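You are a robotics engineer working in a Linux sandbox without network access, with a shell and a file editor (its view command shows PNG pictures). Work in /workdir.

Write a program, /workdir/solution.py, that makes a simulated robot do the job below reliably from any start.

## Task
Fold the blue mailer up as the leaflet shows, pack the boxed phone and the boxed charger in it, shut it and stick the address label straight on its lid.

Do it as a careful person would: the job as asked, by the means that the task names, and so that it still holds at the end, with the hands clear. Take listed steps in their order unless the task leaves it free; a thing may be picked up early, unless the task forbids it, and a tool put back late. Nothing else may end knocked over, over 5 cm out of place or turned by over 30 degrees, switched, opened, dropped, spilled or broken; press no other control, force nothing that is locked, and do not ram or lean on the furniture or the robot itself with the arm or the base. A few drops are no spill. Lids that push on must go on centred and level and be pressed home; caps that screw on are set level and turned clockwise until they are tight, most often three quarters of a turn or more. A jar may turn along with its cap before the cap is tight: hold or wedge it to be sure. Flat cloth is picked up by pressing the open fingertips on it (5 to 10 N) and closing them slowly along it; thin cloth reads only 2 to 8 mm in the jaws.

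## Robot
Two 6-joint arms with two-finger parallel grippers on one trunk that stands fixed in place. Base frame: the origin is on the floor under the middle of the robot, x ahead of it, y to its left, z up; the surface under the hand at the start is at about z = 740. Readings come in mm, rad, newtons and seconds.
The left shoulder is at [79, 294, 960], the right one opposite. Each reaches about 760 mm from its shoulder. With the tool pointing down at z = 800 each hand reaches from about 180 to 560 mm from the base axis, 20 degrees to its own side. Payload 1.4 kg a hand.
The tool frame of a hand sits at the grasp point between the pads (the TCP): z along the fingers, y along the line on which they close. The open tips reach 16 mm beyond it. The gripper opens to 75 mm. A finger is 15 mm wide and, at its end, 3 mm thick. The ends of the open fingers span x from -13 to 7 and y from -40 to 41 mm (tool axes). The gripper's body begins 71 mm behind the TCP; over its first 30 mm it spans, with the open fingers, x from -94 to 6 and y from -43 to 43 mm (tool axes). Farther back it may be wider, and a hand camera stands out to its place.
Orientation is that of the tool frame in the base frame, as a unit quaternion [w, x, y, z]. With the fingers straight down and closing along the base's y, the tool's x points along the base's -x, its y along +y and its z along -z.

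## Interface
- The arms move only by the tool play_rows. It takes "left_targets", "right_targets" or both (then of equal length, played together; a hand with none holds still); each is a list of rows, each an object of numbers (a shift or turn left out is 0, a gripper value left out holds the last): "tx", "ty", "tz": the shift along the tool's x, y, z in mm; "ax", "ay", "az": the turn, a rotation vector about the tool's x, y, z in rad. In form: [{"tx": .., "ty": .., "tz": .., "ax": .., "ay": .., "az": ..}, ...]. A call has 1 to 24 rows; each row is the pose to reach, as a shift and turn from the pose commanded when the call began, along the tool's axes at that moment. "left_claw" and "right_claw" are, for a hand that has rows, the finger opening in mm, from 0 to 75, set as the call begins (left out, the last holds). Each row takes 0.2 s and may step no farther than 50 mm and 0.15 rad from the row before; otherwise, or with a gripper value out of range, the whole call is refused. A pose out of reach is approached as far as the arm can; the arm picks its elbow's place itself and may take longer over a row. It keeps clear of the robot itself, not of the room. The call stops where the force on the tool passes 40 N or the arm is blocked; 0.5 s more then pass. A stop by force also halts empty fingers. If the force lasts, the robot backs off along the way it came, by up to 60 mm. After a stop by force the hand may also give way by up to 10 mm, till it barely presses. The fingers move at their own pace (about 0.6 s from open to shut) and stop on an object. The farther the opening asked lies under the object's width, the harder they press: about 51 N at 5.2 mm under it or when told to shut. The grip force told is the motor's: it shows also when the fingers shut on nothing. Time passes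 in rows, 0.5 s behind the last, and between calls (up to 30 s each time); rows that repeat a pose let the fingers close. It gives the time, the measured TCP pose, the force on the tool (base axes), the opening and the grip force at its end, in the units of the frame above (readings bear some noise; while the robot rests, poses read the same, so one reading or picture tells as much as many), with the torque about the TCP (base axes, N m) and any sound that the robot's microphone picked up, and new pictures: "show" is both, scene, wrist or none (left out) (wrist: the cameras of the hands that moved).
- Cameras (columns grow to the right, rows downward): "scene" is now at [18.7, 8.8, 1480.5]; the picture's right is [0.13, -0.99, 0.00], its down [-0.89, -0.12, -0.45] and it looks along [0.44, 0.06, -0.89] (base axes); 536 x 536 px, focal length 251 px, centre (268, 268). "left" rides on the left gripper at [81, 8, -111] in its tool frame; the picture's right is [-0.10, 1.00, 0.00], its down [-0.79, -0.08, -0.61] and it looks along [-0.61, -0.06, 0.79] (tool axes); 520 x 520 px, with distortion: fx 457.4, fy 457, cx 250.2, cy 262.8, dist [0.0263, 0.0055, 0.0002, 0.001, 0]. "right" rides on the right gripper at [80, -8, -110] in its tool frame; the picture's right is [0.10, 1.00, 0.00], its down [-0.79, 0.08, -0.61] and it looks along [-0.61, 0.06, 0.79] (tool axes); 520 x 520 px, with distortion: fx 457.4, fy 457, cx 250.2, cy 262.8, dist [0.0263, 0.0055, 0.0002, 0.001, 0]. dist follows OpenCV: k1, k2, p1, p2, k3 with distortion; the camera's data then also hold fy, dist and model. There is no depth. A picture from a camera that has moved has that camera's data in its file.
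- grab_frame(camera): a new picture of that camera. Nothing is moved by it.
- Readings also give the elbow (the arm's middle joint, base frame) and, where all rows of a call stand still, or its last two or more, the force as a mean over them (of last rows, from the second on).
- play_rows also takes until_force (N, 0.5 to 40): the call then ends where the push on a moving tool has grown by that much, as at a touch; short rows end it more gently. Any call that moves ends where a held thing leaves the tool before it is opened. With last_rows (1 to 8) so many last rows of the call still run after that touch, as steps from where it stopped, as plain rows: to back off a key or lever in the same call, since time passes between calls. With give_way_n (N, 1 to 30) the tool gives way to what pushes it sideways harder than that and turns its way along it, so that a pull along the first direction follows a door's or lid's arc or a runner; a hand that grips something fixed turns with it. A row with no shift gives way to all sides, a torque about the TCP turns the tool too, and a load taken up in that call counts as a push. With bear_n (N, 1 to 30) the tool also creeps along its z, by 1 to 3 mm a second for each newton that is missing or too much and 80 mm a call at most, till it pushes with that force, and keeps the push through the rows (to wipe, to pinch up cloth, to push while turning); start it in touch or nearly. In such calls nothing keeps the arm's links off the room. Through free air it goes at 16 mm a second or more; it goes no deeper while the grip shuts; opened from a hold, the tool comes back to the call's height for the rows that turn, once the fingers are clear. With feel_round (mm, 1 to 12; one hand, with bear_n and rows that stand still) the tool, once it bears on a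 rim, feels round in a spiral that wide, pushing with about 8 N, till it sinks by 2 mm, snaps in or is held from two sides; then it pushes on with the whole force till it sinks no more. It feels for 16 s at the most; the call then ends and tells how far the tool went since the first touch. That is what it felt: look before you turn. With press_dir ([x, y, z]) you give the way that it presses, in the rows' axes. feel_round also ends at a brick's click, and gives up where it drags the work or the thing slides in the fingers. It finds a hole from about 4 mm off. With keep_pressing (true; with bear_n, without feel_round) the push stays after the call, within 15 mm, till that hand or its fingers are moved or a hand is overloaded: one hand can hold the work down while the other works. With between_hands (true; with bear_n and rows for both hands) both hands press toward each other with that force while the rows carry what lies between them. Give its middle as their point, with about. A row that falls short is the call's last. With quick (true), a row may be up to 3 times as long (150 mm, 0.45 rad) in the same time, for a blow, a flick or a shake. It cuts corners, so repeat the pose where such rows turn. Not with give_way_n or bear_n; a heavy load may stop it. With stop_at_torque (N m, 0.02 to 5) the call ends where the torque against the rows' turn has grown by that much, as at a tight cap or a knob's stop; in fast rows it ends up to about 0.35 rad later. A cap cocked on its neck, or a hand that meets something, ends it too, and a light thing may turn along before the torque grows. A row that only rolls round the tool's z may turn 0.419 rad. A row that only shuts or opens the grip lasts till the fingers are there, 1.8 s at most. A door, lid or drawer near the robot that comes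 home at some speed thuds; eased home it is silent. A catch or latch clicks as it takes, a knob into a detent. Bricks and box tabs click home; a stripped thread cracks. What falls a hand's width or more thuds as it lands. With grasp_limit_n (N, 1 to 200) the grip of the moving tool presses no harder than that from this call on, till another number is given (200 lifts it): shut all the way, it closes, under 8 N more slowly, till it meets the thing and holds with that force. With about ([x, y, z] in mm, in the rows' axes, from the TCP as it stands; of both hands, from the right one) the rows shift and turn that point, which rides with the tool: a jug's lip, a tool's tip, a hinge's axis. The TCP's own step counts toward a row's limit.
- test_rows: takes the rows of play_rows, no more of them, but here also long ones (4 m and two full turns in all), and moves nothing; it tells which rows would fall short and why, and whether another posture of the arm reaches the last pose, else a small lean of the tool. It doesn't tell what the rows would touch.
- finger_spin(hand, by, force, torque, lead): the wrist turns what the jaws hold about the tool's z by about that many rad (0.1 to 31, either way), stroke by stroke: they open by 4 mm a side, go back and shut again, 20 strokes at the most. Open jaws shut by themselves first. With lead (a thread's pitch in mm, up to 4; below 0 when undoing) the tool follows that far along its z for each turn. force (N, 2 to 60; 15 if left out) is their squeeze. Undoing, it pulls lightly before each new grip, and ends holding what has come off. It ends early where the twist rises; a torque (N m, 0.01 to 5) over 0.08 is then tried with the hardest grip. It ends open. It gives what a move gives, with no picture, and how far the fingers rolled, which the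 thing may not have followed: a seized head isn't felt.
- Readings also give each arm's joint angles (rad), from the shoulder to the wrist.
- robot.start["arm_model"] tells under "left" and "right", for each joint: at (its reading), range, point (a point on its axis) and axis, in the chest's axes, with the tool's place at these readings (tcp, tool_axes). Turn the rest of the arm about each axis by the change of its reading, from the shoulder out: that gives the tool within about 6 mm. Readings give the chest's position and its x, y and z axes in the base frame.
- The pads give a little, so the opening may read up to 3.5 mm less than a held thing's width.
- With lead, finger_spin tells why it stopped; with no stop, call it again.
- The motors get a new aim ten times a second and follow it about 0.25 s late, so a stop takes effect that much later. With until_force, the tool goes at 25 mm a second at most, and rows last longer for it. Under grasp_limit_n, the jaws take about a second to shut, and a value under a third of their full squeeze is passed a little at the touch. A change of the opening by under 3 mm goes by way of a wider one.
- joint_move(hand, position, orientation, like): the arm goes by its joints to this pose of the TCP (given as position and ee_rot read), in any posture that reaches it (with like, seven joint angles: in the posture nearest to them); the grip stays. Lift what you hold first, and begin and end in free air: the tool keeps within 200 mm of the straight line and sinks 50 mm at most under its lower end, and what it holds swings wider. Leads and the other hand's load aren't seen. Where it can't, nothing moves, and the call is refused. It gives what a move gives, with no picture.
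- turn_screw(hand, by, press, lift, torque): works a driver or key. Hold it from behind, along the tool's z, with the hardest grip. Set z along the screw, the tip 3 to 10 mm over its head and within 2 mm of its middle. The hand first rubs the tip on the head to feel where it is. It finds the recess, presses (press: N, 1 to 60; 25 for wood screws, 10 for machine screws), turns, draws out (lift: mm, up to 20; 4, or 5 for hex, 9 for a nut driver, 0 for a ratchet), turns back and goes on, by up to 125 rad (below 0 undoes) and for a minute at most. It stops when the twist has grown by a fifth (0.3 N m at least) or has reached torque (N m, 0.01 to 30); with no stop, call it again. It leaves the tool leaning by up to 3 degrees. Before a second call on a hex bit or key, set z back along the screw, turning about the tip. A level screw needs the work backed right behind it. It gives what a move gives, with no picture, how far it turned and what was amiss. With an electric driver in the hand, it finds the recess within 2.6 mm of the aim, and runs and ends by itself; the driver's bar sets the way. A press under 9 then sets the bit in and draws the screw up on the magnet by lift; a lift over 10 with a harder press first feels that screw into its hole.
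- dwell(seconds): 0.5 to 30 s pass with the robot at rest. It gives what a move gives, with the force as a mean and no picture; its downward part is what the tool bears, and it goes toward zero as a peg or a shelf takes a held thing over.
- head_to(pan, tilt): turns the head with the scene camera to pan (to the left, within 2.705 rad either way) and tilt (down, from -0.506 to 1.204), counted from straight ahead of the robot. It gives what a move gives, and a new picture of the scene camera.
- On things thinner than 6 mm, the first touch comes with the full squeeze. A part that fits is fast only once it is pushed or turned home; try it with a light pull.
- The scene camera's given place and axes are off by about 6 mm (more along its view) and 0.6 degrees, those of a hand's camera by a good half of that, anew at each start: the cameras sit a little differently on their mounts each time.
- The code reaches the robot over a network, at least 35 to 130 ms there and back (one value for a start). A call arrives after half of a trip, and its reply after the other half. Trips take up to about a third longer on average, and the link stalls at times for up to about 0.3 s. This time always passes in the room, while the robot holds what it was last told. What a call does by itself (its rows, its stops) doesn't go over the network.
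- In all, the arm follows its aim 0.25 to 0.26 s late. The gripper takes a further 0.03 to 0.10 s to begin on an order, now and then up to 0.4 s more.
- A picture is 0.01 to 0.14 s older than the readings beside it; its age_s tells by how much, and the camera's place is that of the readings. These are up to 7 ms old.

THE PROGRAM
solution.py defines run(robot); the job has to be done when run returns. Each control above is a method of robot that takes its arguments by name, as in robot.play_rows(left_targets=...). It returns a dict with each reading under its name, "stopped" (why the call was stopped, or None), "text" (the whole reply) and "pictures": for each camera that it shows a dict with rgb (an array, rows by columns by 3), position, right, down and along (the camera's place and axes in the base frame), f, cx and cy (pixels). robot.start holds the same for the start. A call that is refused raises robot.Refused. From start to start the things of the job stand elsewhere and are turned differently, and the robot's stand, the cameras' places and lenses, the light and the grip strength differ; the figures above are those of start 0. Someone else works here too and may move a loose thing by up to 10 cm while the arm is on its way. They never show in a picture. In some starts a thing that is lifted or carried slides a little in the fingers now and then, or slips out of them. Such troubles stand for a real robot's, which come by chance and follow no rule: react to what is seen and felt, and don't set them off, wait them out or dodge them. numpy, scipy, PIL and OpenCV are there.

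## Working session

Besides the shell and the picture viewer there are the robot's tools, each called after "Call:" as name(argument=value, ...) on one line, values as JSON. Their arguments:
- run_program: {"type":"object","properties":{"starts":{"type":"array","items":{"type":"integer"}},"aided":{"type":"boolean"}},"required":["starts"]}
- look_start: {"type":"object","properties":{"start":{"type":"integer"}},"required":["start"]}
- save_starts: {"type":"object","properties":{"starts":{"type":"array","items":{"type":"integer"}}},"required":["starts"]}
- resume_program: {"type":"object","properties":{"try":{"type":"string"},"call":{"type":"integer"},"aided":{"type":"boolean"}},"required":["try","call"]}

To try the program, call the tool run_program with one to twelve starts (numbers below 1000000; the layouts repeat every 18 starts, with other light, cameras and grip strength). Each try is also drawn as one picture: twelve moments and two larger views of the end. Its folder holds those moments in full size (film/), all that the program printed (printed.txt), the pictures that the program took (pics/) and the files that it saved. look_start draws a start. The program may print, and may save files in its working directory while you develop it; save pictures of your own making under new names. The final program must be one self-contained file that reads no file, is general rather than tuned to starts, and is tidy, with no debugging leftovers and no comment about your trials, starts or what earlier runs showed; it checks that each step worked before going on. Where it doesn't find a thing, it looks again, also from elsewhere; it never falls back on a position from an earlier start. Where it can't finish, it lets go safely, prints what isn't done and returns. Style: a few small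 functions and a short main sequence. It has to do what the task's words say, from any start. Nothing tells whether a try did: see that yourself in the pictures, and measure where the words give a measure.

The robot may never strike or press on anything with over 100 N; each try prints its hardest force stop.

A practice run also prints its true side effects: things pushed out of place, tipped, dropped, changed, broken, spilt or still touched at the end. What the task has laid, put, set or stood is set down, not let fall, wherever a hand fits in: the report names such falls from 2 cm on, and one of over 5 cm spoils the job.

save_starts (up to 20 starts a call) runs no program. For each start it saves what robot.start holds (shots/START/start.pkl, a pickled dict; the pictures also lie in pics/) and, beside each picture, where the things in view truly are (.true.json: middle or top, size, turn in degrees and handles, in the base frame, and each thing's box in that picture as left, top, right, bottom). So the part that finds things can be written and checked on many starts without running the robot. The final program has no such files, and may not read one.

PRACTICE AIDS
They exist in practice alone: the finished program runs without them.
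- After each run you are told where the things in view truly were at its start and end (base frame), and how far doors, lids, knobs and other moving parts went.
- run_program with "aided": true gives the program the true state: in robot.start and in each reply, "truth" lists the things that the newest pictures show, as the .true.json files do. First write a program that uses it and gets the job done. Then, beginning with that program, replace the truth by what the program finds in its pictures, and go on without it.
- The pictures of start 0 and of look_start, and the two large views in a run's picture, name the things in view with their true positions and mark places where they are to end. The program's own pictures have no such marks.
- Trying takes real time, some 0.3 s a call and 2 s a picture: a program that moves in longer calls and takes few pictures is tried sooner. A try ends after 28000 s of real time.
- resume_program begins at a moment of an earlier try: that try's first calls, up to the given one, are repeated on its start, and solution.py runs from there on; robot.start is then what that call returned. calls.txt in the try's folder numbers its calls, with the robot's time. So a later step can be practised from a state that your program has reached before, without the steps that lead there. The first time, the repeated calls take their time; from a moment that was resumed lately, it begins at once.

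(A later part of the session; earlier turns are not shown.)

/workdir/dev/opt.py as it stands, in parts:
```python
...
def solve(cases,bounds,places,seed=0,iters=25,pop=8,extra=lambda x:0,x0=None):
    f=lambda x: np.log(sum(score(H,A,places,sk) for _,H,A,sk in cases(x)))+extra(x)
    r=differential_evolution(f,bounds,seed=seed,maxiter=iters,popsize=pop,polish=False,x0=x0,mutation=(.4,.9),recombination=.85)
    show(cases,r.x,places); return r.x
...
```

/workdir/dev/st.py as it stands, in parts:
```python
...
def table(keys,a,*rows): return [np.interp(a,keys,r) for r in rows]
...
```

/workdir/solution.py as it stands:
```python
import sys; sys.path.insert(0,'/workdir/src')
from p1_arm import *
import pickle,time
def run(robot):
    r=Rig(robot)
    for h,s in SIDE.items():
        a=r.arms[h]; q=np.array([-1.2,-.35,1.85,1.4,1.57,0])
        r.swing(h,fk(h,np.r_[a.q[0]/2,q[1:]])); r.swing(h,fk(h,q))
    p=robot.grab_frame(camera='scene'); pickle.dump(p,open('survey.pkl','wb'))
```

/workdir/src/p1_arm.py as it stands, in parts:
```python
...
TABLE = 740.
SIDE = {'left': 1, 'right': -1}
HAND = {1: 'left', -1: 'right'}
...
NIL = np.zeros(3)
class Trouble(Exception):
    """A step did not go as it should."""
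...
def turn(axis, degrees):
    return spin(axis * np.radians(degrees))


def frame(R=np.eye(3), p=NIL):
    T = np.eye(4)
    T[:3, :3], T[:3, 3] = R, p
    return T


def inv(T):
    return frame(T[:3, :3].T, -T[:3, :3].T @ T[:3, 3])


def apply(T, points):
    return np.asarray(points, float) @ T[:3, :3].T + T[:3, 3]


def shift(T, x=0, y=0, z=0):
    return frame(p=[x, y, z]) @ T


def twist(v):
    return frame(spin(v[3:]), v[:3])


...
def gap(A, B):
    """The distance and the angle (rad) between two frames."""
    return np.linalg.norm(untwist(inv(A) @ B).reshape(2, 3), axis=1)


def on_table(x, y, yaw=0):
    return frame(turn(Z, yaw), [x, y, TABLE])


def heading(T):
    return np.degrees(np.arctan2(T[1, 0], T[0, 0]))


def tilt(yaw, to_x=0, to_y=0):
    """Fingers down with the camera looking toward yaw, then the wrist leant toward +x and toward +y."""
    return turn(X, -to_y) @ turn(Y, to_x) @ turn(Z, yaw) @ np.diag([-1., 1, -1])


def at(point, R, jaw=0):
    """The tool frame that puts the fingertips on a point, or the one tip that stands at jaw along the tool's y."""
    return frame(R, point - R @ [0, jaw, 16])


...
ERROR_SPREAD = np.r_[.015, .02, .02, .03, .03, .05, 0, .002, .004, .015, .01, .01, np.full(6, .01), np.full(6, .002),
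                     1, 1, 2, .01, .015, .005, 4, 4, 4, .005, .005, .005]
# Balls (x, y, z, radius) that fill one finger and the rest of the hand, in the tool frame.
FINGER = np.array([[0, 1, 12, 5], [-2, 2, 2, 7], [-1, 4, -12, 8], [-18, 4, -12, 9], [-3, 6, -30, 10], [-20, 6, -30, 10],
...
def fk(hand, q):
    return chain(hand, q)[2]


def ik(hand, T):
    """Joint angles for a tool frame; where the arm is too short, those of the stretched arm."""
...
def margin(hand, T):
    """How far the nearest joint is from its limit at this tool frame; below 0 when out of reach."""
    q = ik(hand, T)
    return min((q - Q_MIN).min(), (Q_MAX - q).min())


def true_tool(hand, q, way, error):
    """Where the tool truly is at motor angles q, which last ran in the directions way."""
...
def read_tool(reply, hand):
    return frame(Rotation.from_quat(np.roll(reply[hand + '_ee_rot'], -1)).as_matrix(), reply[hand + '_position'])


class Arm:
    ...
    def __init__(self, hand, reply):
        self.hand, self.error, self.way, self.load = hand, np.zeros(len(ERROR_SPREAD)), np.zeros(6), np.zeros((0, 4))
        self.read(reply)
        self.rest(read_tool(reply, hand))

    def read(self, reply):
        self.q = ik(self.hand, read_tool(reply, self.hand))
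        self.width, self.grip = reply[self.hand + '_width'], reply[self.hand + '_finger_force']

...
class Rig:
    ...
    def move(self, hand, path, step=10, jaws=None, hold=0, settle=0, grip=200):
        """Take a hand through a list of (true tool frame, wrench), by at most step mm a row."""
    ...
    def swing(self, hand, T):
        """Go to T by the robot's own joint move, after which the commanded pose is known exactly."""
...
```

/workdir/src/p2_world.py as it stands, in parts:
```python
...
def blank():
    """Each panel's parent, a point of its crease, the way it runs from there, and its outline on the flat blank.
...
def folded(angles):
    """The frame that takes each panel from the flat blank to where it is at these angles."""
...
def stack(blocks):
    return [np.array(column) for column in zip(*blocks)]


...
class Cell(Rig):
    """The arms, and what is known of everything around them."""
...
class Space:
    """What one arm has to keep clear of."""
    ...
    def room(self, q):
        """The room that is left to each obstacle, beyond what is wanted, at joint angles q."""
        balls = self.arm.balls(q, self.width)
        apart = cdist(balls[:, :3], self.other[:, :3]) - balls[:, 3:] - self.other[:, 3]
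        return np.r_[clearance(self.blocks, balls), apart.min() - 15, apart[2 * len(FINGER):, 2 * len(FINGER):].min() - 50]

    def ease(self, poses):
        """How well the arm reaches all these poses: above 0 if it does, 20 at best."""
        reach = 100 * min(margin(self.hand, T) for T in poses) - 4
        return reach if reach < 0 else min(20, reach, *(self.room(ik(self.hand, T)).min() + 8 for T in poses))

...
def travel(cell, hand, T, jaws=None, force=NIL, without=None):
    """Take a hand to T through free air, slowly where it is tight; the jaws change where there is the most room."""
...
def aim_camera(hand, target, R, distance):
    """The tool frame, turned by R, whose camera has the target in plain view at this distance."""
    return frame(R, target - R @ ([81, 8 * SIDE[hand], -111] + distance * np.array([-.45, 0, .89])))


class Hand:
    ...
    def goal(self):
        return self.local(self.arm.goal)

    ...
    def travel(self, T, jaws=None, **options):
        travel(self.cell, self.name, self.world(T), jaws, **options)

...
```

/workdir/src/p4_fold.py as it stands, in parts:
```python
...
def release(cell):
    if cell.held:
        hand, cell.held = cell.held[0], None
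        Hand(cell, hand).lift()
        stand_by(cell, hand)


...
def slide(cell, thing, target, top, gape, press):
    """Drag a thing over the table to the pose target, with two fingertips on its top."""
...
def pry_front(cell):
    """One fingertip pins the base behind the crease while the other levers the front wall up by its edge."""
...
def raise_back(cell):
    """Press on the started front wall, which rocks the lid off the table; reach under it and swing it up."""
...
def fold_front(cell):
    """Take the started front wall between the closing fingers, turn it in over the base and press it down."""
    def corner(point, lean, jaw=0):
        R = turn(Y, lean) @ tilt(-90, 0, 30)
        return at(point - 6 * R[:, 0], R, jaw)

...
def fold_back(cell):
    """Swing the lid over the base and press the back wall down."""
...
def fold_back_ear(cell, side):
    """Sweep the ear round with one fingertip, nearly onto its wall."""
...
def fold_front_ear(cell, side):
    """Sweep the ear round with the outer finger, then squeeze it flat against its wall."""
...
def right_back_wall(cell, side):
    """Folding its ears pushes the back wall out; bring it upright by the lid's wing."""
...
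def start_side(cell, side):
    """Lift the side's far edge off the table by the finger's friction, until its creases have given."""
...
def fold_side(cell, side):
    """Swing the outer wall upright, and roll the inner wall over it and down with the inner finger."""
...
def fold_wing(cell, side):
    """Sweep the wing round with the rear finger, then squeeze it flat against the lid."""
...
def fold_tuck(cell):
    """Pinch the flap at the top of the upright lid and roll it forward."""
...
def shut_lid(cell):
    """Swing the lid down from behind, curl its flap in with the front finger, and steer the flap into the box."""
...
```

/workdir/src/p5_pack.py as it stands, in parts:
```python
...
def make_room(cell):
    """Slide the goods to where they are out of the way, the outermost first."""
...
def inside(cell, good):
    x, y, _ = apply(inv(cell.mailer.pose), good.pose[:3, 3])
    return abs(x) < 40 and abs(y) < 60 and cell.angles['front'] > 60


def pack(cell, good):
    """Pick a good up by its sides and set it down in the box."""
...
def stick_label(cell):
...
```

```bash
cd /workdir && cat > src/p3_see.py <<'E'


# ---------------------------------------------------------------- pictures

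def camera_frame(picture):
    axes = np.transpose([picture['right'], picture['down'], picture['along']])
    return frame(Rotation.from_matrix(axes).as_matrix(), picture['position'])


def project(picture, points):
    """The pixels of points that are given in the camera's frame."""
    flat = points[..., :2] / np.maximum(points[..., 2:], 1)
    r2 = np.minimum((flat ** 2).sum(-1, keepdims=True), 4)
    k1, k2, p1, p2, k3 = picture.get('dist', np.zeros(5))
    bent = flat * (1 + r2 * (k1 + r2 * (k2 + r2 * k3)) + 2 * flat @ [[p2], [p1]]) + r2 * [p2, p1]
    return bent * [picture['f'], picture.get('fy', picture['f'])] + [picture['cx'], picture['cy']]


def sample(image, pixels):
    return cv2.remap(image, pixels.astype(np.float32), None, cv2.INTER_LINEAR)


def hues(rgb):
    """How blue and how green each pixel is, whatever its brightness."""
    red, green, blue = np.moveaxis(np.log(rgb + 3), -1, 0)
    return blue - red, green - (blue + red) / 2


def table_tint(picture):
    """The hues that the table has in this camera."""
    grid = np.stack(np.meshgrid(np.arange(150, 700, 8), np.arange(-450, 450, 8), TABLE), -1)[:, :, 0]
    blue, green = hues(sample(picture['rgb'].astype(np.float32), project(picture, apply(inv(camera_frame(picture)), grid))))
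    tan = (np.abs(blue + .6) < .25) & (np.abs(green - .07) < .12)
    return (np.median(blue[tan]), np.median(green[tan])) if tan.sum() > 50 else (-.58, .07)


def outline_points():
    """Points round every panel: the panel, the point, its outward normal, and the panel whose crease it lies on (or 0)."""
    rows = []
    for k, (name, (*_, outline)) in enumerate(PANELS.items()):
        for a, b in zip(outline, np.roll(outline, -1, 0)):
            length = np.linalg.norm(b - a)
            crease = sum(j for j, (other, (parent, point, way, _)) in enumerate(PANELS.items())
                         if name in (other, parent) and np.abs((np.array([a, b]) - point[:2]) @ way[:2]).max() < .1)
            count = round(length / 6)
            rows += [(k, np.r_[a + (b - a) * (i + .5) / count, 0], np.r_[a[1] - b[1], b[0] - a[0], 0] / length, crease)
                     for i in range(count)]
    return map(np.array, zip(*rows))


EDGE_PANEL, EDGE_POINT, EDGE_NORMAL, EDGE_CREASE = outline_points()


def panel_frames(angles):
    return np.array(list(folded(angles).values()))


def carried(frames, points):
    return np.einsum('nij,nj->ni', frames[:, :3, :3], points) + frames[:, :3, 3]


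def visible_edges(frames, angles, eye):
    """Which outline points an eye sees, and all those points on the face that is turned to it."""
    back = np.linalg.inv(frames)
    eyes = back[:, :3, :3] @ eye + back[:, :3, 3]
    flat = EDGE_POINT + 3 * Z * (eyes[EDGE_PANEL, 2:] > 1.5)
    sight = eyes[EDGE_PANEL] - flat
    bent = np.r_[90, [angles[name] for name in list(PANELS)[1:]]][EDGE_CREASE] > 25
    seen = np.flatnonzero(bent & (np.abs(sight[:, 2]) > .2 * np.linalg.norm(sight, axis=1)))
    local = back[:, :3, :3] @ carried(frames[EDGE_PANEL[seen]], flat[seen]).T + back[:, :3, 3:]
    t = (1.5 - local[:, 2:]) / (eyes[:, 2:, None] - local[:, 2:] + 1e-9)
    hit = (local + t * (eyes[:, :, None] - local))[:, :2]
    covered = (t > .008) & (t < 1) & (hit > BOUNDS[:, 0, :2, None] - 1) & (hit < BOUNDS[:, 1, :2, None] + 1)
    return seen[~covered.all(1).any(0)], flat


class View:
    """A new picture, sorted by colour, with what it takes to tell where its camera truly was."""

    def __init__(self, cell, name):
        self.name, self.picture = name, cell.robot.grab_frame(camera=name)['pictures'][name]
        self.given, start = camera_frame(self.picture), cell.robot.start
        if name in SIDE:
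            self.mount = inv(read_tool(start, name)) @ camera_frame(start['pictures'][name])
            self.q, self.way = ik(name, self.given @ inv(self.mount)), cell.arms[name].way
        self.camera = self.placed(cell.arms[name].error if name in SIDE else cell.scene_error)
        self.sort(*table_tint(start['pictures'][name]))

    def placed(self, error):
        if self.name in SIDE:
            return true_tool(self.name, self.q, self.way, error) @ twist(error[-6:]) @ self.mount
        return self.given @ twist(error)

    def sort(self, table_blue, table_green):
        rgb = cv2.GaussianBlur(self.picture['rgb'].astype(np.float32), (0, 0), .7)
        blue, green = hues(rgb)
        blue, green, light = blue - table_blue, green - table_green, rgb.mean(-1)
        self.table = np.float32((np.abs(blue) < .2) & (np.abs(green) < .1))
        self.card, self.green, self.orange = np.float32([blue > .85, (green > .11) & (blue < .9), blue < -.4])
        grey = (blue > .25) & (blue < .85) & (green < .11)
        self.white = np.float32(grey & (light > np.percentile(light[self.table > 0], 60) if self.table.any() else 0))
        dark = cv2.morphologyEx(np.float32(grey) - self.white, cv2.MORPH_OPEN, np.ones((4, 4)))
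        self.arm = cv2.dilate(dark, np.ones((5, 5)))
        excess = rgb[..., 2] - rgb[..., 0] * np.exp(table_blue + .55)
        self.blue = np.float32(np.maximum(excess, excess / 5))

    def plan(self, image, T, count, grain):
        """An image laid out on the x-y plane of frame T, count points either way from its origin."""
        grid = np.stack([*np.mgrid[-count:count + 1, -count:count + 1][::-1] * grain, np.zeros((2 * count + 1,) * 2)], -1)
        return sample(image, project(self.picture, apply(inv(self.camera) @ T, grid)))

    def match(self, image, solids, guess, reach, turns, grain):
        """The pose near guess at which some convex solids best cover what is positive in an image, and how well (up to 1)."""
        eye, rim = apply(inv(guess), self.camera[:3, 3]), int(np.ceil(8 / grain))
        shadows = [[(eye + (points - eye) * eye[2] / (eye[2] - points[:, 2:]))[:, :2] / grain
                    for points in (solid @ turn(Z, yaw).T for solid in solids)] for yaw in turns]
        half, steps = int(max(np.abs(np.vstack(shadow)).max() for shadow in shadows)) + rim + 1, int(reach / grain)
        plan, best = self.plan(image, guess, half + steps, grain), []
        for yaw, shadow in zip(turns, shadows):
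            shape = np.zeros((2 * half + 1,) * 2, np.float32)
            for points in shadow:
                cv2.fillConvexPoly(shape, cv2.convexHull(np.int32((points + half) * 16)), 1, shift=4)
            shape = 2 * shape - cv2.dilate(shape, np.ones((2 * rim + 1,) * 2))
            _, score, _, spot = cv2.minMaxLoc(cv2.matchTemplate(plan, shape / np.abs(shape).sum(), cv2.TM_CCORR))
            best.append((guess @ frame(turn(Z, yaw), [*(np.array(spot) - steps) * grain, 0]), score))
        return max(best, key=lambda option: option[1])

    def edges(self, T, angles, reach):
        """Seek the card's edges within reach pixels of where they are with the mailer at T, in the camera's frame."""
        frames = panel_frames(angles)
        seen, flat = visible_edges(frames, angles, inv(T)[:3, 3])
        spot, outward, onward = (project(self.picture, carried((T @ frames)[EDGE_PANEL[seen]], flat[seen] + step))
                                 for step in (NIL, EDGE_NORMAL[seen], np.cross(EDGE_NORMAL[seen], Z)))
        across = (onward - spot)[:, ::-1] * [1, -1]
        across *= np.sign((across * (outward - spot)).sum(1, keepdims=True)) / (np.linalg.norm(across, axis=1, keepdims=True) + 1e-9)
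        keep = np.flatnonzero(((spot > 4) & (spot < len(self.blue) - 5)).all(1))
        if not len(keep):
            return Edges(self, seen[keep], flat, *np.zeros((2, 0, 2)), np.zeros(0), 0)
        offsets = np.arange(-reach - 2, reach + 3)
        line = spot[keep, None] + across[keep, None] * offsets[:, None]
        blue, card, arm = (sample(image, line) for image in (self.blue, self.card, self.arm))
        drop = blue[:, :-2] - blue[:, 2:]
        strength = np.maximum(drop, -drop / 2)[:, 1:-1] / (np.maximum(blue[:, :-4], blue[:, 4:]).clip(0) + 10)
        strength *= (card[:, :-4] > .5) & (arm[:, 2:-2] < .5) & (np.abs(drop[:, 1:-1]) >= np.abs([drop[:, :-2], drop[:, 2:]]).max(0))
        rows, peak = np.arange(len(keep)), (strength * (1 - np.abs(offsets[2:-2]) / (2 * reach + 1))).argmax(1)
        before, top, after = (drop[rows, peak + k] for k in range(3))
        offset = peak - reach + np.clip((after - before) / (2 * (2 * top - before - after) + 1e-9), -.5, .5)
        found = strength[rows, peak] > .15
        support = np.minimum(strength[rows, peak] / .4, 1).sum() - .45 * (arm[:, reach + 2] < .5).sum()
        pixels = spot[keep] + across[keep] * offset[:, None]
        return Edges(self, seen[keep][found], flat, pixels[found], across[keep][found], support)


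class Edges:
    """Outline points of the mailer, and the lines in one view on which they were found."""

    def __init__(self, view, seen, flat, pixels, across, support):
        self.view, self.panels, self.points = view, EDGE_PANEL[seen], flat[seen]
        self.pixels, self.across, self.support = pixels, across, support

    def misses(self, frames):
        """By how many pixels the points miss their lines, with the panels at these frames before the camera."""
        return ((project(self.view.picture, carried(frames[self.panels], self.points)) - self.pixels) * self.across).sum(1)


def improve(misses, x, spread, weight, scale):
    """One robust Gauss-Newton step on x, which is expected to lie within spread of zero."""
    miss, step = misses(x), np.zeros(len(x))
    slopes = np.array([(misses(x + nudge) - miss) / .01 for nudge in np.diag(.01 * spread)])
    for _ in range(6):
        weighted = slopes * weight / (1 + ((miss + step @ slopes) / scale) ** 2)
        step = -np.linalg.solve(weighted @ slopes.T + np.eye(len(x)), weighted @ miss + x / spread)
    return x + step * spread


# ---------------------------------------------------------------- finding things

CAMERA_SPREAD = np.array([1, 1, 1, .002, .002, .002])


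def panel_solids(angles):
    return [apply(T, np.c_[outline, np.full(len(outline), 2)]) for T, (*_, outline) in zip(folded(angles).values(), PANELS.values())]


def match_mailer(view, angles, guess, reach, turns):
    return view.match(view.card - view.table, panel_solids(angles), guess, reach, turns, 4)


def match_thing(view, thing, guess, reach, turns, grain):
    image = {'phone': view.green + view.white / 2 - view.table - view.card,
             'charger': view.white + view.orange - view.green - view.table - view.card,
             'label': 2 * cv2.morphologyEx(view.white, cv2.MORPH_CLOSE, np.ones((3, 3))) - 1}[thing.name]
    corners = np.array([[x, y, z] for x in (-.5, .5) for y in (-.5, .5) for z in (0, 1)]) * thing.size
    return view.match(image, [corners], guess, reach, turns, grain)


def find_thing(view, thing, guess, reach, turned):
    """The pose of a good or the label within reach of a guess, and how well it fits."""
    pose, _ = match_thing(view, thing, guess, reach, range(-turned, turned + 1, 10), 4)
    pose, _ = match_thing(view, thing, pose, 12, range(-12, 13, 3), 2)
    return match_thing(view, thing, pose, 4, range(-3, 4), 1 if view.name == 'scene' else .5)


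def find_closely(cell, thing, hand):
    """Find a thing anew with a hand's camera; returns how far it lies from where it was thought to be."""
    pose, score = find_thing(View(cell, hand), thing, thing.pose, 130, 40)
    if score < .4:
        raise Trouble(f'the {thing.name} is not where it was')
    moved, thing.pose = gap(pose, thing.pose) @ [1, 60], pose
    return moved


def find_room(cell, view):
    """Measure the table's corner, its front edge and the foot of the leaflet that stands across the corner."""
    middle = on_table(*cell.mailer.pose[:2, 3])
    plan = view.plan(view.table + view.card, middle, 130, 5) > .5
    plan = cv2.morphologyEx(cv2.morphologyEx(np.uint8(plan), cv2.MORPH_CLOSE, np.ones((3, 3))), cv2.MORPH_OPEN, np.ones((7, 7)))
    parts = cv2.connectedComponents(plan)[1]
    y, x = (np.array(np.nonzero(parts == parts[130, 130])) - 130) * 5 + middle[1::-1, 3:]
    left, right = np.percentile(x + y, 99.8), np.percentile(x - y, 99.8)
    cell.corner, cell.front = ((left + right) / 2, (left - right) / 2), np.percentile(x, 1)
    cell.leaflet = np.median([x[np.abs(y - cell.corner[1] - side) < 10].max() for side in range(-100, 101, 20)])


def track(cell, views, doubt=()):
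    """The mailer's pose and angles that fit the views best; the angles in doubt are sought over their whole range."""
    def state(x):
        pose = start @ frame(turn(Z, x[2]), [*x[:2], 0])
        cameras = [inv(view.camera @ twist(nudge)) @ pose for view, nudge in zip(views, x[len(own):].reshape(-1, 6))]
        return pose, {name: angle + change for (name, angle), change in zip(angles.items(), x[3:])}, cameras

    def misses(x):
        _, now, cameras = state(x)
        frames = panel_frames(now)
        return np.concatenate([found.misses(T @ frames) for found, T in zip(edges, cameras)])

    def support(name, angle):
        return sum(view.edges(inv(view.camera) @ start, {**angles, name: angle}, 2 if view.name == 'scene' else 5).support for view in views)

    angles = dict(cell.angles)
    start = match_mailer(views[0], angles, cell.mailer.pose, 120, range(-40, 41, 4))[0]
    for name in doubt:
        angles[name] = max(range(-15, 125, 5), key=lambda angle: support(name, angle))
    own = [10, 10, 3] + [10 if name in doubt else 3 for name in angles]
    spread = np.r_[own, np.tile(CAMERA_SPREAD, len(views))]
    x = 0 * spread
    for reach in (4, 3, 2, 2):
        _, now, cameras = state(x)
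        edges = [view.edges(T, now, reach if view.name == 'scene' else 3 * reach - 2) for view, T in zip(views, cameras)]
        x = improve(misses, x, spread, .3, reach / 2)
    return state(x)[:2]


def stand_by(cell, hand):
    """Take a hand to where its camera sees the mailer from the side, out of the other hand's way."""
    s, target = SIDE[hand], cell.mailer.pose[:3, 3] + [15, 0, 45]
    poses = [aim_camera(hand, target, tilt(yaw * s, 0, lean * s), 420) for yaw, lean in ((-65, 22), (-85, 22), (-45, 22), (-65, 10), (-25, 10))]
    space = Space(cell, hand, 75)
    T = max(poses, key=lambda T: min(space.ease([T]), 10))
    if gap(T, cell.arms[hand].goal)[0] > 15 or cell.arms[hand].width < 70:
        travel(cell, hand, T, 75)


def look(cell, doubt=()):
    """Find the mailer and its angles anew, with the head's camera and those of the free hands."""
    free = [hand for hand in SIDE if not cell.held or hand != cell.held[0]]
    for hand in sorted(free, key=lambda hand: cell.arms[hand].goal[2, 3]):
        stand_by(cell, hand)
    cell.mailer.pose, cell.angles = track(cell, [View(cell, name) for name in ['scene', *free]], doubt)


def approach(hand, T, jaws):
    """Go to a pose near a thing, and make sure that nobody has moved the thing meanwhile."""
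    cell, before = hand.cell, hand.thing.pose
    hand.travel(T, jaws)
    if hand.thing is cell.mailer and not cell.held:
        pose = track(cell, [View(cell, 'scene'), View(cell, hand.name)])[0]
        if gap(pose, before) @ [1, 100] > 10:
            cell.mailer.pose = pose
            raise Trouble('the mailer has moved')


# ---------------------------------------------------------------- calibration

def calibration_poses(cell, hand, count=10):
    """Poses of a hand over the working place, as unlike as can be, from which its camera sees much of the flat blank."""
    start, s, chance = cell.robot.start, SIDE[hand], np.random.default_rng(0)
    mount, space = inv(read_tool(start, hand)) @ camera_frame(start['pictures'][hand]), Space(cell, hand, 75)
    outline, good = apply(cell.mailer.pose, EDGE_POINT[EDGE_CREASE == 0]), []
    for yaw, to_x, to_y, x, y, z in chance.uniform([-100, -30, -15, -100, -100, 70], [100, 20, 45, 100, 200, 190], (700, 6)):
        T = at(apply(cell.place, [x, y * s, z]), tilt(yaw * s, to_x, to_y * s))
        u, v = project(start['pictures'][hand], apply(inv(T @ mount), outline)).T
        shown = ((np.abs(u - 260) < np.where(v < 190, 240, 90)) & (v > 20) & (v < 390)).sum()
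        if shown > 50 and margin(hand, T) > .15 and space.room(ik(hand, T)).min() > 20:
            good.append((shown, T))
    poses = [T for _, T in sorted(good, key=lambda option: -option[0])[:max(40, len(good) // 2)]]
    joints, chosen = np.array([ik(hand, T) for T in poses]) * [2, 2, 2, 1.5, 1.5, 1], [0]
    while len(chosen) < count:
        chosen.append(cdist(joints, joints[chosen]).min(1).argmax())
    return sorted((poses[k] for k in chosen), key=lambda T: ik(hand, T)[5])


def settle_view(view, T, reaches):
    """Move one view's camera until the flat blank's outline fits; returns the edges and their median miss."""
    flat, x = dict.fromkeys(PANELS, 0), np.zeros(6)
    frames = panel_frames(flat)
    for reach in reaches:
        edges = view.edges(twist(x) @ T, flat, reach)
        x = improve(lambda x: edges.misses(twist(x) @ T @ frames), x, 20 * CAMERA_SPREAD, .2, max(1, reach / 4))
    return edges, np.median(np.abs(np.r_[edges.misses(twist(x) @ T @ frames), 9]))


def calibrate(cell, views):
    """Fit the arms' errors, the head camera's and the blank's pose to views of the flat blank."""
    def state(x):
        errors = dict(zip(('left', 'right', 'scene', 'blank'), np.split(x, np.cumsum([len(ERROR_SPREAD)] * 2 + [6]))))
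        errors.update({hand: errors[hand] + ERROR_MEAN for hand in SIDE})
        return errors, start @ frame(turn(Z, x[-1]), [*x[-3:-1], 0])

    def misses(x):
        errors, pose = state(x)
        return np.concatenate([found.misses(inv(found.view.placed(errors[found.view.name])) @ pose @ frames) for found in edges])

    start, frames = cell.mailer.pose, panel_frames({})
    spread = np.r_[ERROR_SPREAD, ERROR_SPREAD, 4, 4, 6, .008, .008, .008, 10, 10, 2] + 1e-9
    x = 0 * spread
    fits = [settle_view(view, inv(view.camera) @ match_mailer(view, {}, start, 60, range(-9, 10, 3))[0],
                        (3, 2, 2) if view.name == 'scene' else (20, 12, 8, 5, 3)) for view in views]
    for scales in ((30, 6, 2), (1.5, 1)):
        edges = [found for found, miss in fits if miss < .6 and len(found.pixels) > 30]
        weight = np.concatenate([np.full(len(found.pixels), (30 if found.view.name == 'scene' else 8) / len(found.pixels)) for found in edges])
        for scale in scales:
            x = improve(misses, x, spread, weight, scale)
        errors, pose = state(x)
        fits = [settle_view(view, inv(view.placed(errors[view.name])) @ pose, (2, 2) if view.name == 'scene' else (6, 3, 3)) for view in views]
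    cell.mailer.pose, cell.scene_error = pose, errors['scene']
    for hand, arm in cell.arms.items():
        arm.error = errors[hand]
        arm.goal = true_tool(hand, arm.goal_q, arm.way, arm.error)
    return np.median(np.abs(misses(x))), len(edges)
E
python3 - <<'E'
p='/workdir/src/p3_see.py'; s=open(p).read()
s=s.replace("return Edges(self, seen[keep], flat, *np.zeros((2, 0, 2)), np.zeros(0), 0)","return Edges(self, seen[keep], flat, spot[keep], across[keep], 0)")
open(p,'w').write(s)
p='/workdir/src/p1_arm.py'; s=open(p).read()
s=s.replace("# Balls (x, y","ERROR_MEAN = np.r_[np.zeros(6), 0, .0015, .0015, .009, .007, .0015, 0, 0, 0, 0, -.005, 0, np.full(6, -.002), 0, 0, 0, 0, -.015, np.zeros(7)]\n# Balls (x, y")
s=s.replace("hand, np.zeros(len(ERROR_SPREAD)), np.zeros(6)","hand, ERROR_MEAN, np.zeros(6)")
open(p,'w').write(s)
E
cat > src/p6_main.py <<'E'


# ---------------------------------------------------------------- the job

def fold_away(cell):
    """Tuck both arms out of the head camera's sight."""
    for hand, arm in cell.arms.items():
        folded_arm = [-.35, 1.85, 1.4, 1.57, 0]
        cell.swing(hand, fk(hand, [arm.q[0] / 2, *folded_arm]))
        cell.swing(hand, fk(hand, [-1.2, *folded_arm]))


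def survey(cell):
    """Find the blank, the room round it, the goods and the label, and choose the place to work at."""
    fold_away(cell)
    view = View(cell, 'scene')
    pose = match_mailer(view, {}, on_table(400, 60), 300, range(-60, 61, 4))[0]
    cell.mailer.pose, score = match_mailer(view, {}, pose, 20, range(-4, 5))
    if score < .5:
        raise Trouble('the mailer is not to be found')
    find_room(cell, view)
    find_loose(cell, view)
    cell.place = working_place(cell)
    return view


def find_loose(cell, view):
    for good in cell.goods:
        good.pose, score = find_thing(view, good, on_table(cell.front + 220, cell.corner[1] - 330), 280, 90)
    cell.label.pose, score = find_thing(view, cell.label, shift(on_table(cell.front + 170, cell.corner[1] + 370), z=FEEDER_TOP), 160, 50)
    cell.feeder = cell.label.pose


def working_place(cell):
    """Where the blank lies square to the robot, within reach of both hands, and clear of the feeder and the leaflet."""
    x = max(cell.front + 125, min(cell.leaflet - 310, 385))
    feeder = apply(cell.feeder, [[-21, -60, 0], [103, -60, 0]])[:, 1].min()
    return on_table(x, min(np.clip(cell.mailer.pose[1, 3], 20, 90), feeder - 265))


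def learn_arms(cell, scene):
    """Show both hands' cameras the flat blank from many sides, to learn how far the arms' readings are off."""
    views = [scene]
    for hand in SIDE:
        for T in calibration_poses(cell, hand):
            travel(cell, hand, T, 75)
            views.append(View(cell, hand))
        stand_by(cell, hand)
    calibrate(cell, views)
    scene.camera = scene.placed(cell.scene_error)
    find_loose(cell, scene)


def line_up(cell, slack):
    """Slide the mailer to the working place unless it lies within slack of it."""
    for _ in range(3):
        if gap(cell.mailer.pose, cell.place) @ [1, 200] < slack:
            return
        release(cell)
        make_room(cell)
        top = 3 + sum(good.size[2] for good in cell.goods if inside(cell, good))
        slide(cell, cell.mailer, cell.place, top, 60 if top == 3 else 36, 9)
        look(cell)


def let_go(cell):
    """Open the fingers and take both hands off the work."""
    cell.held = None
    for hand, arm in cell.arms.items():
        arm.load = arm.load[:0]
        if arm.sure and arm.goal[2, 3] < TABLE + 215:
            cell.move(hand, [(arm.pose, np.zeros(6))], jaws=min(arm.width + 18, 75), hold=1)


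def fold(cell, what, action, *arguments, **aims):
    pass


def step(cell, what, action, aims, tries=4):
    """Repeat an action until the panels it folds are seen to stand at least at their least angles."""
    def done():
        return all(cell.angles[name] >= least for name, (least, _) in aims.items())

    for _ in range(tries):
        if done():
            return
        try:
            line_up(cell, 40)
            action()
            cell.angles.update({name: expected for name, (_, expected) in aims.items()})
        except Trouble:
            let_go(cell)
        look(cell, aims)
    if not done():
        raise Trouble(what)


def job(cell):
    """The steps of the job: what each is, its action, and the least and the expected angles of the panels it folds."""
    yield 'start the front wall', lambda: pry_front(cell), {'front': (13, 20)}
    yield 'raise the back wall', lambda: raise_back(cell), {'back': (25, 39), 'front': (-90, 10)}
    yield 'lift the front wall', lambda: pry_front(cell), {'front': (17, 22)}
    yield 'fold the front wall', lambda: fold_front(cell), {'front': (76, 84)}
    yield 'fold the back wall', lambda: fold_back(cell), {'back': (78, 85)}
    for s in (1, -1):
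        yield f'fold the {HAND[s]} back ear', lambda: fold_back_ear(cell, s), {'back': (-90, 68), ('back ear', s): (70, 85)}
        yield f'fold the {HAND[s]} front ear', lambda: fold_front_ear(cell, s), {('front ear', s): (70, 91)}
        yield 'right the back wall', lambda: right_back_wall(cell, s), {'back': (80, 85)}
    for s in (-1, 1):
        yield f'start the {HAND[s]} wall', lambda: start_side(cell, s), {('outer', s): (3, 7), ('top', s): (-90, 11)}
        yield f'fold the {HAND[s]} wall', lambda: fold_side(cell, s), {('outer', s): (82, 90), ('top', s): (-90, 88), ('inner', s): (-90, 91)}
    for good in cell.goods:
        yield f'pack the {good.name}', lambda: pack(cell, good), None
    for s in (1, -1):
        yield f'fold the {HAND[s]} wing', lambda: fold_wing(cell, s), {('wing', s): (82, 95)}
    yield 'fold the tuck flap', lambda: fold_tuck(cell), {'tuck': (38, 48)}
    yield 'shut the lid', lambda: shut_lid(cell), {'lid': (84, 91), 'tuck': (-90, 88)}
    yield 'stick the label on', lambda: stick_label(cell), None
E
cat > dev/build.py <<'E'
import sys,glob
def source(): return ''.join(open(f).read() for f in sorted(glob.glob('/workdir/src/p*.py')))
def load():
    import types; m=types.ModuleType('sol'); open('/workdir/dev/sol.py','w').write(source()); sys.path.insert(0,'/workdir/dev'); import sol; return sol
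if __name__=='__main__':
    s=source()
    if len(sys.argv)>1: s+='\n\n'+'\n'.join(sys.argv[2:])+'\n'+open(f'/workdir/dev/{sys.argv[1]}.py').read()
    open('/workdir/solution.py','w').write(s)
E
cat > dev/tv.py <<'E'
import build,pickle,json,time,sys; S=build.load(); from sol import *
np.set_printoptions(precision=1,suppress=True,linewidth=200)
class R:
    def __init__(s,k):
        s.start=pickle.load(open(f'/workdir/shots/{k}/start.pkl','rb')); s.k=k
    def grab_frame(s,camera):
        try: return pickle.load(open(f'/workdir/runs/076_start{s.k}/survey.pkl','rb'))
        except OSError: return s.start
S.fold_away=lambda c:None
for k in range(18):
    r=R(k); c=Cell(r); t=time.time()
    tint=[np.round(table_tint(r.start['pictures'][n]),2).tolist() for n in ('scene','left','right')]
    try: v=survey(c)
    except Trouble as e: print(k,e); continue
    T={x['name']:x for x in (lambda t:t if isinstance(t,list) else t['things'])(json.load(open(f'/workdir/shots/{k}/pics/000_scene.true.json')))}
    o=''
    for th,n in ((c.mailer,'blue mailer'),(c.goods[0],'boxed phone'),(c.goods[1],'boxed charger'),(c.label,'address label')):
        if n in T: o+=f" {n[-5:]} {th.pose[:2,3]-T[n]['centre'][:2]} {(heading(th.pose)-T[n]['yaw'])%180-90:.0f}"
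    print(k,'S' if k in(1,4,6,8,9,15) else ' ',o,'| room',np.array(c.corner)-c.mailer.pose[:2,3],round(c.leaflet-c.mailer.pose[0,3]),round(c.front-c.mailer.pose[0,3]),c.place[:2,3],tint if k<4 else '',f'{time.time()-t:.1f}s')
E
cd dev && python3 tv.py
```

```text
0    ailer [  0.3 -12. ] 1 phone [  6.7 -11.1] 2 arger [  3.4 -18.2] 1 label [-4.7 -6. ] 1 | room [595.  20.] 290 -180 [356.3  24. ] [[-0.6100000143051147, 0.07999999821186066], [-0.6399999856948853, 0.09000000357627869], [-0.6399999856948853, 0.07999999821186066]] 0.4s
1 S  ailer [13.  8.] 0 phone [10.6  5.3] 0 arger [11.7  7.2] 0 label [10.   6.8] 2 | room [577.5 -37.5] 275 -200 [401.  90.] [[-0.5799999833106995, 0.09000000357627869], [-0.550000011920929, 0.07999999821186066], [-0.5, 0.07999999821186066]] 0.3s
2    ailer [8. 2.] -1 phone [4.3 2.8] 1 arger [-187.3  -46. ] -17 label [10.   3.8] -2 | room [570. -25.] 270 -195 [385.  90.] [[-0.6899999976158142, 0.09000000357627869], [-0.5899999737739563, 0.11999999731779099], [-0.5799999833106995, 0.09000000357627869]] 0.3s
3    ailer [13. -2.] 0 phone [11. -6.] 1 arger [13.  -1.8] 1 label [11.6  1.9] 1 | room [605.  20.] 285 -175 [355.   17.9] [[-0.5799999833106995, 0.07000000029802322], [-0.5099999904632568, 0.09000000357627869], [-0.5600000023841858, 0.09000000357627869]] 0.3s
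4 S  ailer [9.1 5.8] -1 phone [6.1 3.3] 0 arger [6.8 5.2] -2 label [11.9  5. ] -1 | room [597.5  87.5] 295 -175 [399.1  20. ]  0.3s
5    ailer [-11.  10.] 1 phone [-7.4  7.1] 3 arger [-350. -244.] -47 label [-146.3  -14. ] -38 | room [475. -45.] 280 -185 [378.  90.]  0.3s
6 S  ailer [-4.  3.] 0 phone [-5.5  2.9] 0 arger [-6. -1.] 0 label [-1.4  5.2] 0 | room [570.  45.] 265 -175 [315.  68.]  0.3s
7    ailer [-4.8  5.9] 0 phone [-0.3 -2.9] 1 arger [-301.8 -242.1] 21 label [-7.7 13.6] 0 | room [595.  15.] 285 -190 [385.  20.]  0.3s
8 S  ailer [16.2 10.6] -1 phone [19.4  8. ] -1 arger [16.2  8.1] -3 label [21.6 20.7] 0 | room [612.5  57.5] 305 -175 [406.2  90. ]  0.5s
9 S  ailer [ 8.9 -1.5] 0 phone [10.1  0.3] 0 arger [ 9.1 -0.2] 1 label [ 4.3 -1.6] 0 | room [612.5  -2.5] 310 -125 [325.9   0.8]  0.5s
10    ailer [ 4. -2.] 0 phone [2.  0.5] -1 arger [ -97.6 -156. ] 74 label [ 8.2 -3.5] 0 | room [582.5   7.5] 280 -185 [385.  24.]  0.4s
11    ailer [-3.  4.] 0 phone [ 0.4 -3.1] 1 arger [-133.5  -70.5] 23 label [-2.5 11.3] 0 | room [597.5 -57.5] 295 -175 [353.  90.]  0.5s
12    ailer [-0.1 -6.5] 0 phone [ 2.2 -4.6] 0 arger [ 4.2 -5.8] 3 label [-2.5 -8. ] 2 | room [575. -50.] 270 -190 [349.9  69.4]  0.5s
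13    ailer [-6.8  7.1] 0 phone [-5.4  8.4] 0 arger [-4.8  9.8] 0 label [-2.8  7.2] 1 | room [595.  30.] 285 -175 [378.2  84.1]  0.4s
14    ailer [-1.6 -7.2] 0 phone [-1.6 -8.4] -1 arger [-176.4  -42.3] -81 label [-0.2 -7.3] 0 | room [595.  25.] 285 -170 [376.4  20. ]  0.4s
15 S  ailer [-0.6  7.8] 0 phone [-0.6  3.2] 0 arger [0.4 4.8] 1 label [-3.8  9.6] 1 | room [605. -20.] 295 -105 [314.4  79.1]  0.5s
16    ailer [-1. -4.] 0 phone [-4. -6.] -1 arger [-158.5 -129.9] -9 label [2.5 0.2] 1 | room [595. -15.] 290 -181 [385.    5.9]  0.5s
17    ailer [ 2. 13.] 0 phone [ 0.9 14. ] 0 arger [-202.7  -99.5] -34 label [-0.9 12.3] 2 | room [602.5 -42.5] 300 -165 [354.  90.]  0.5s
```

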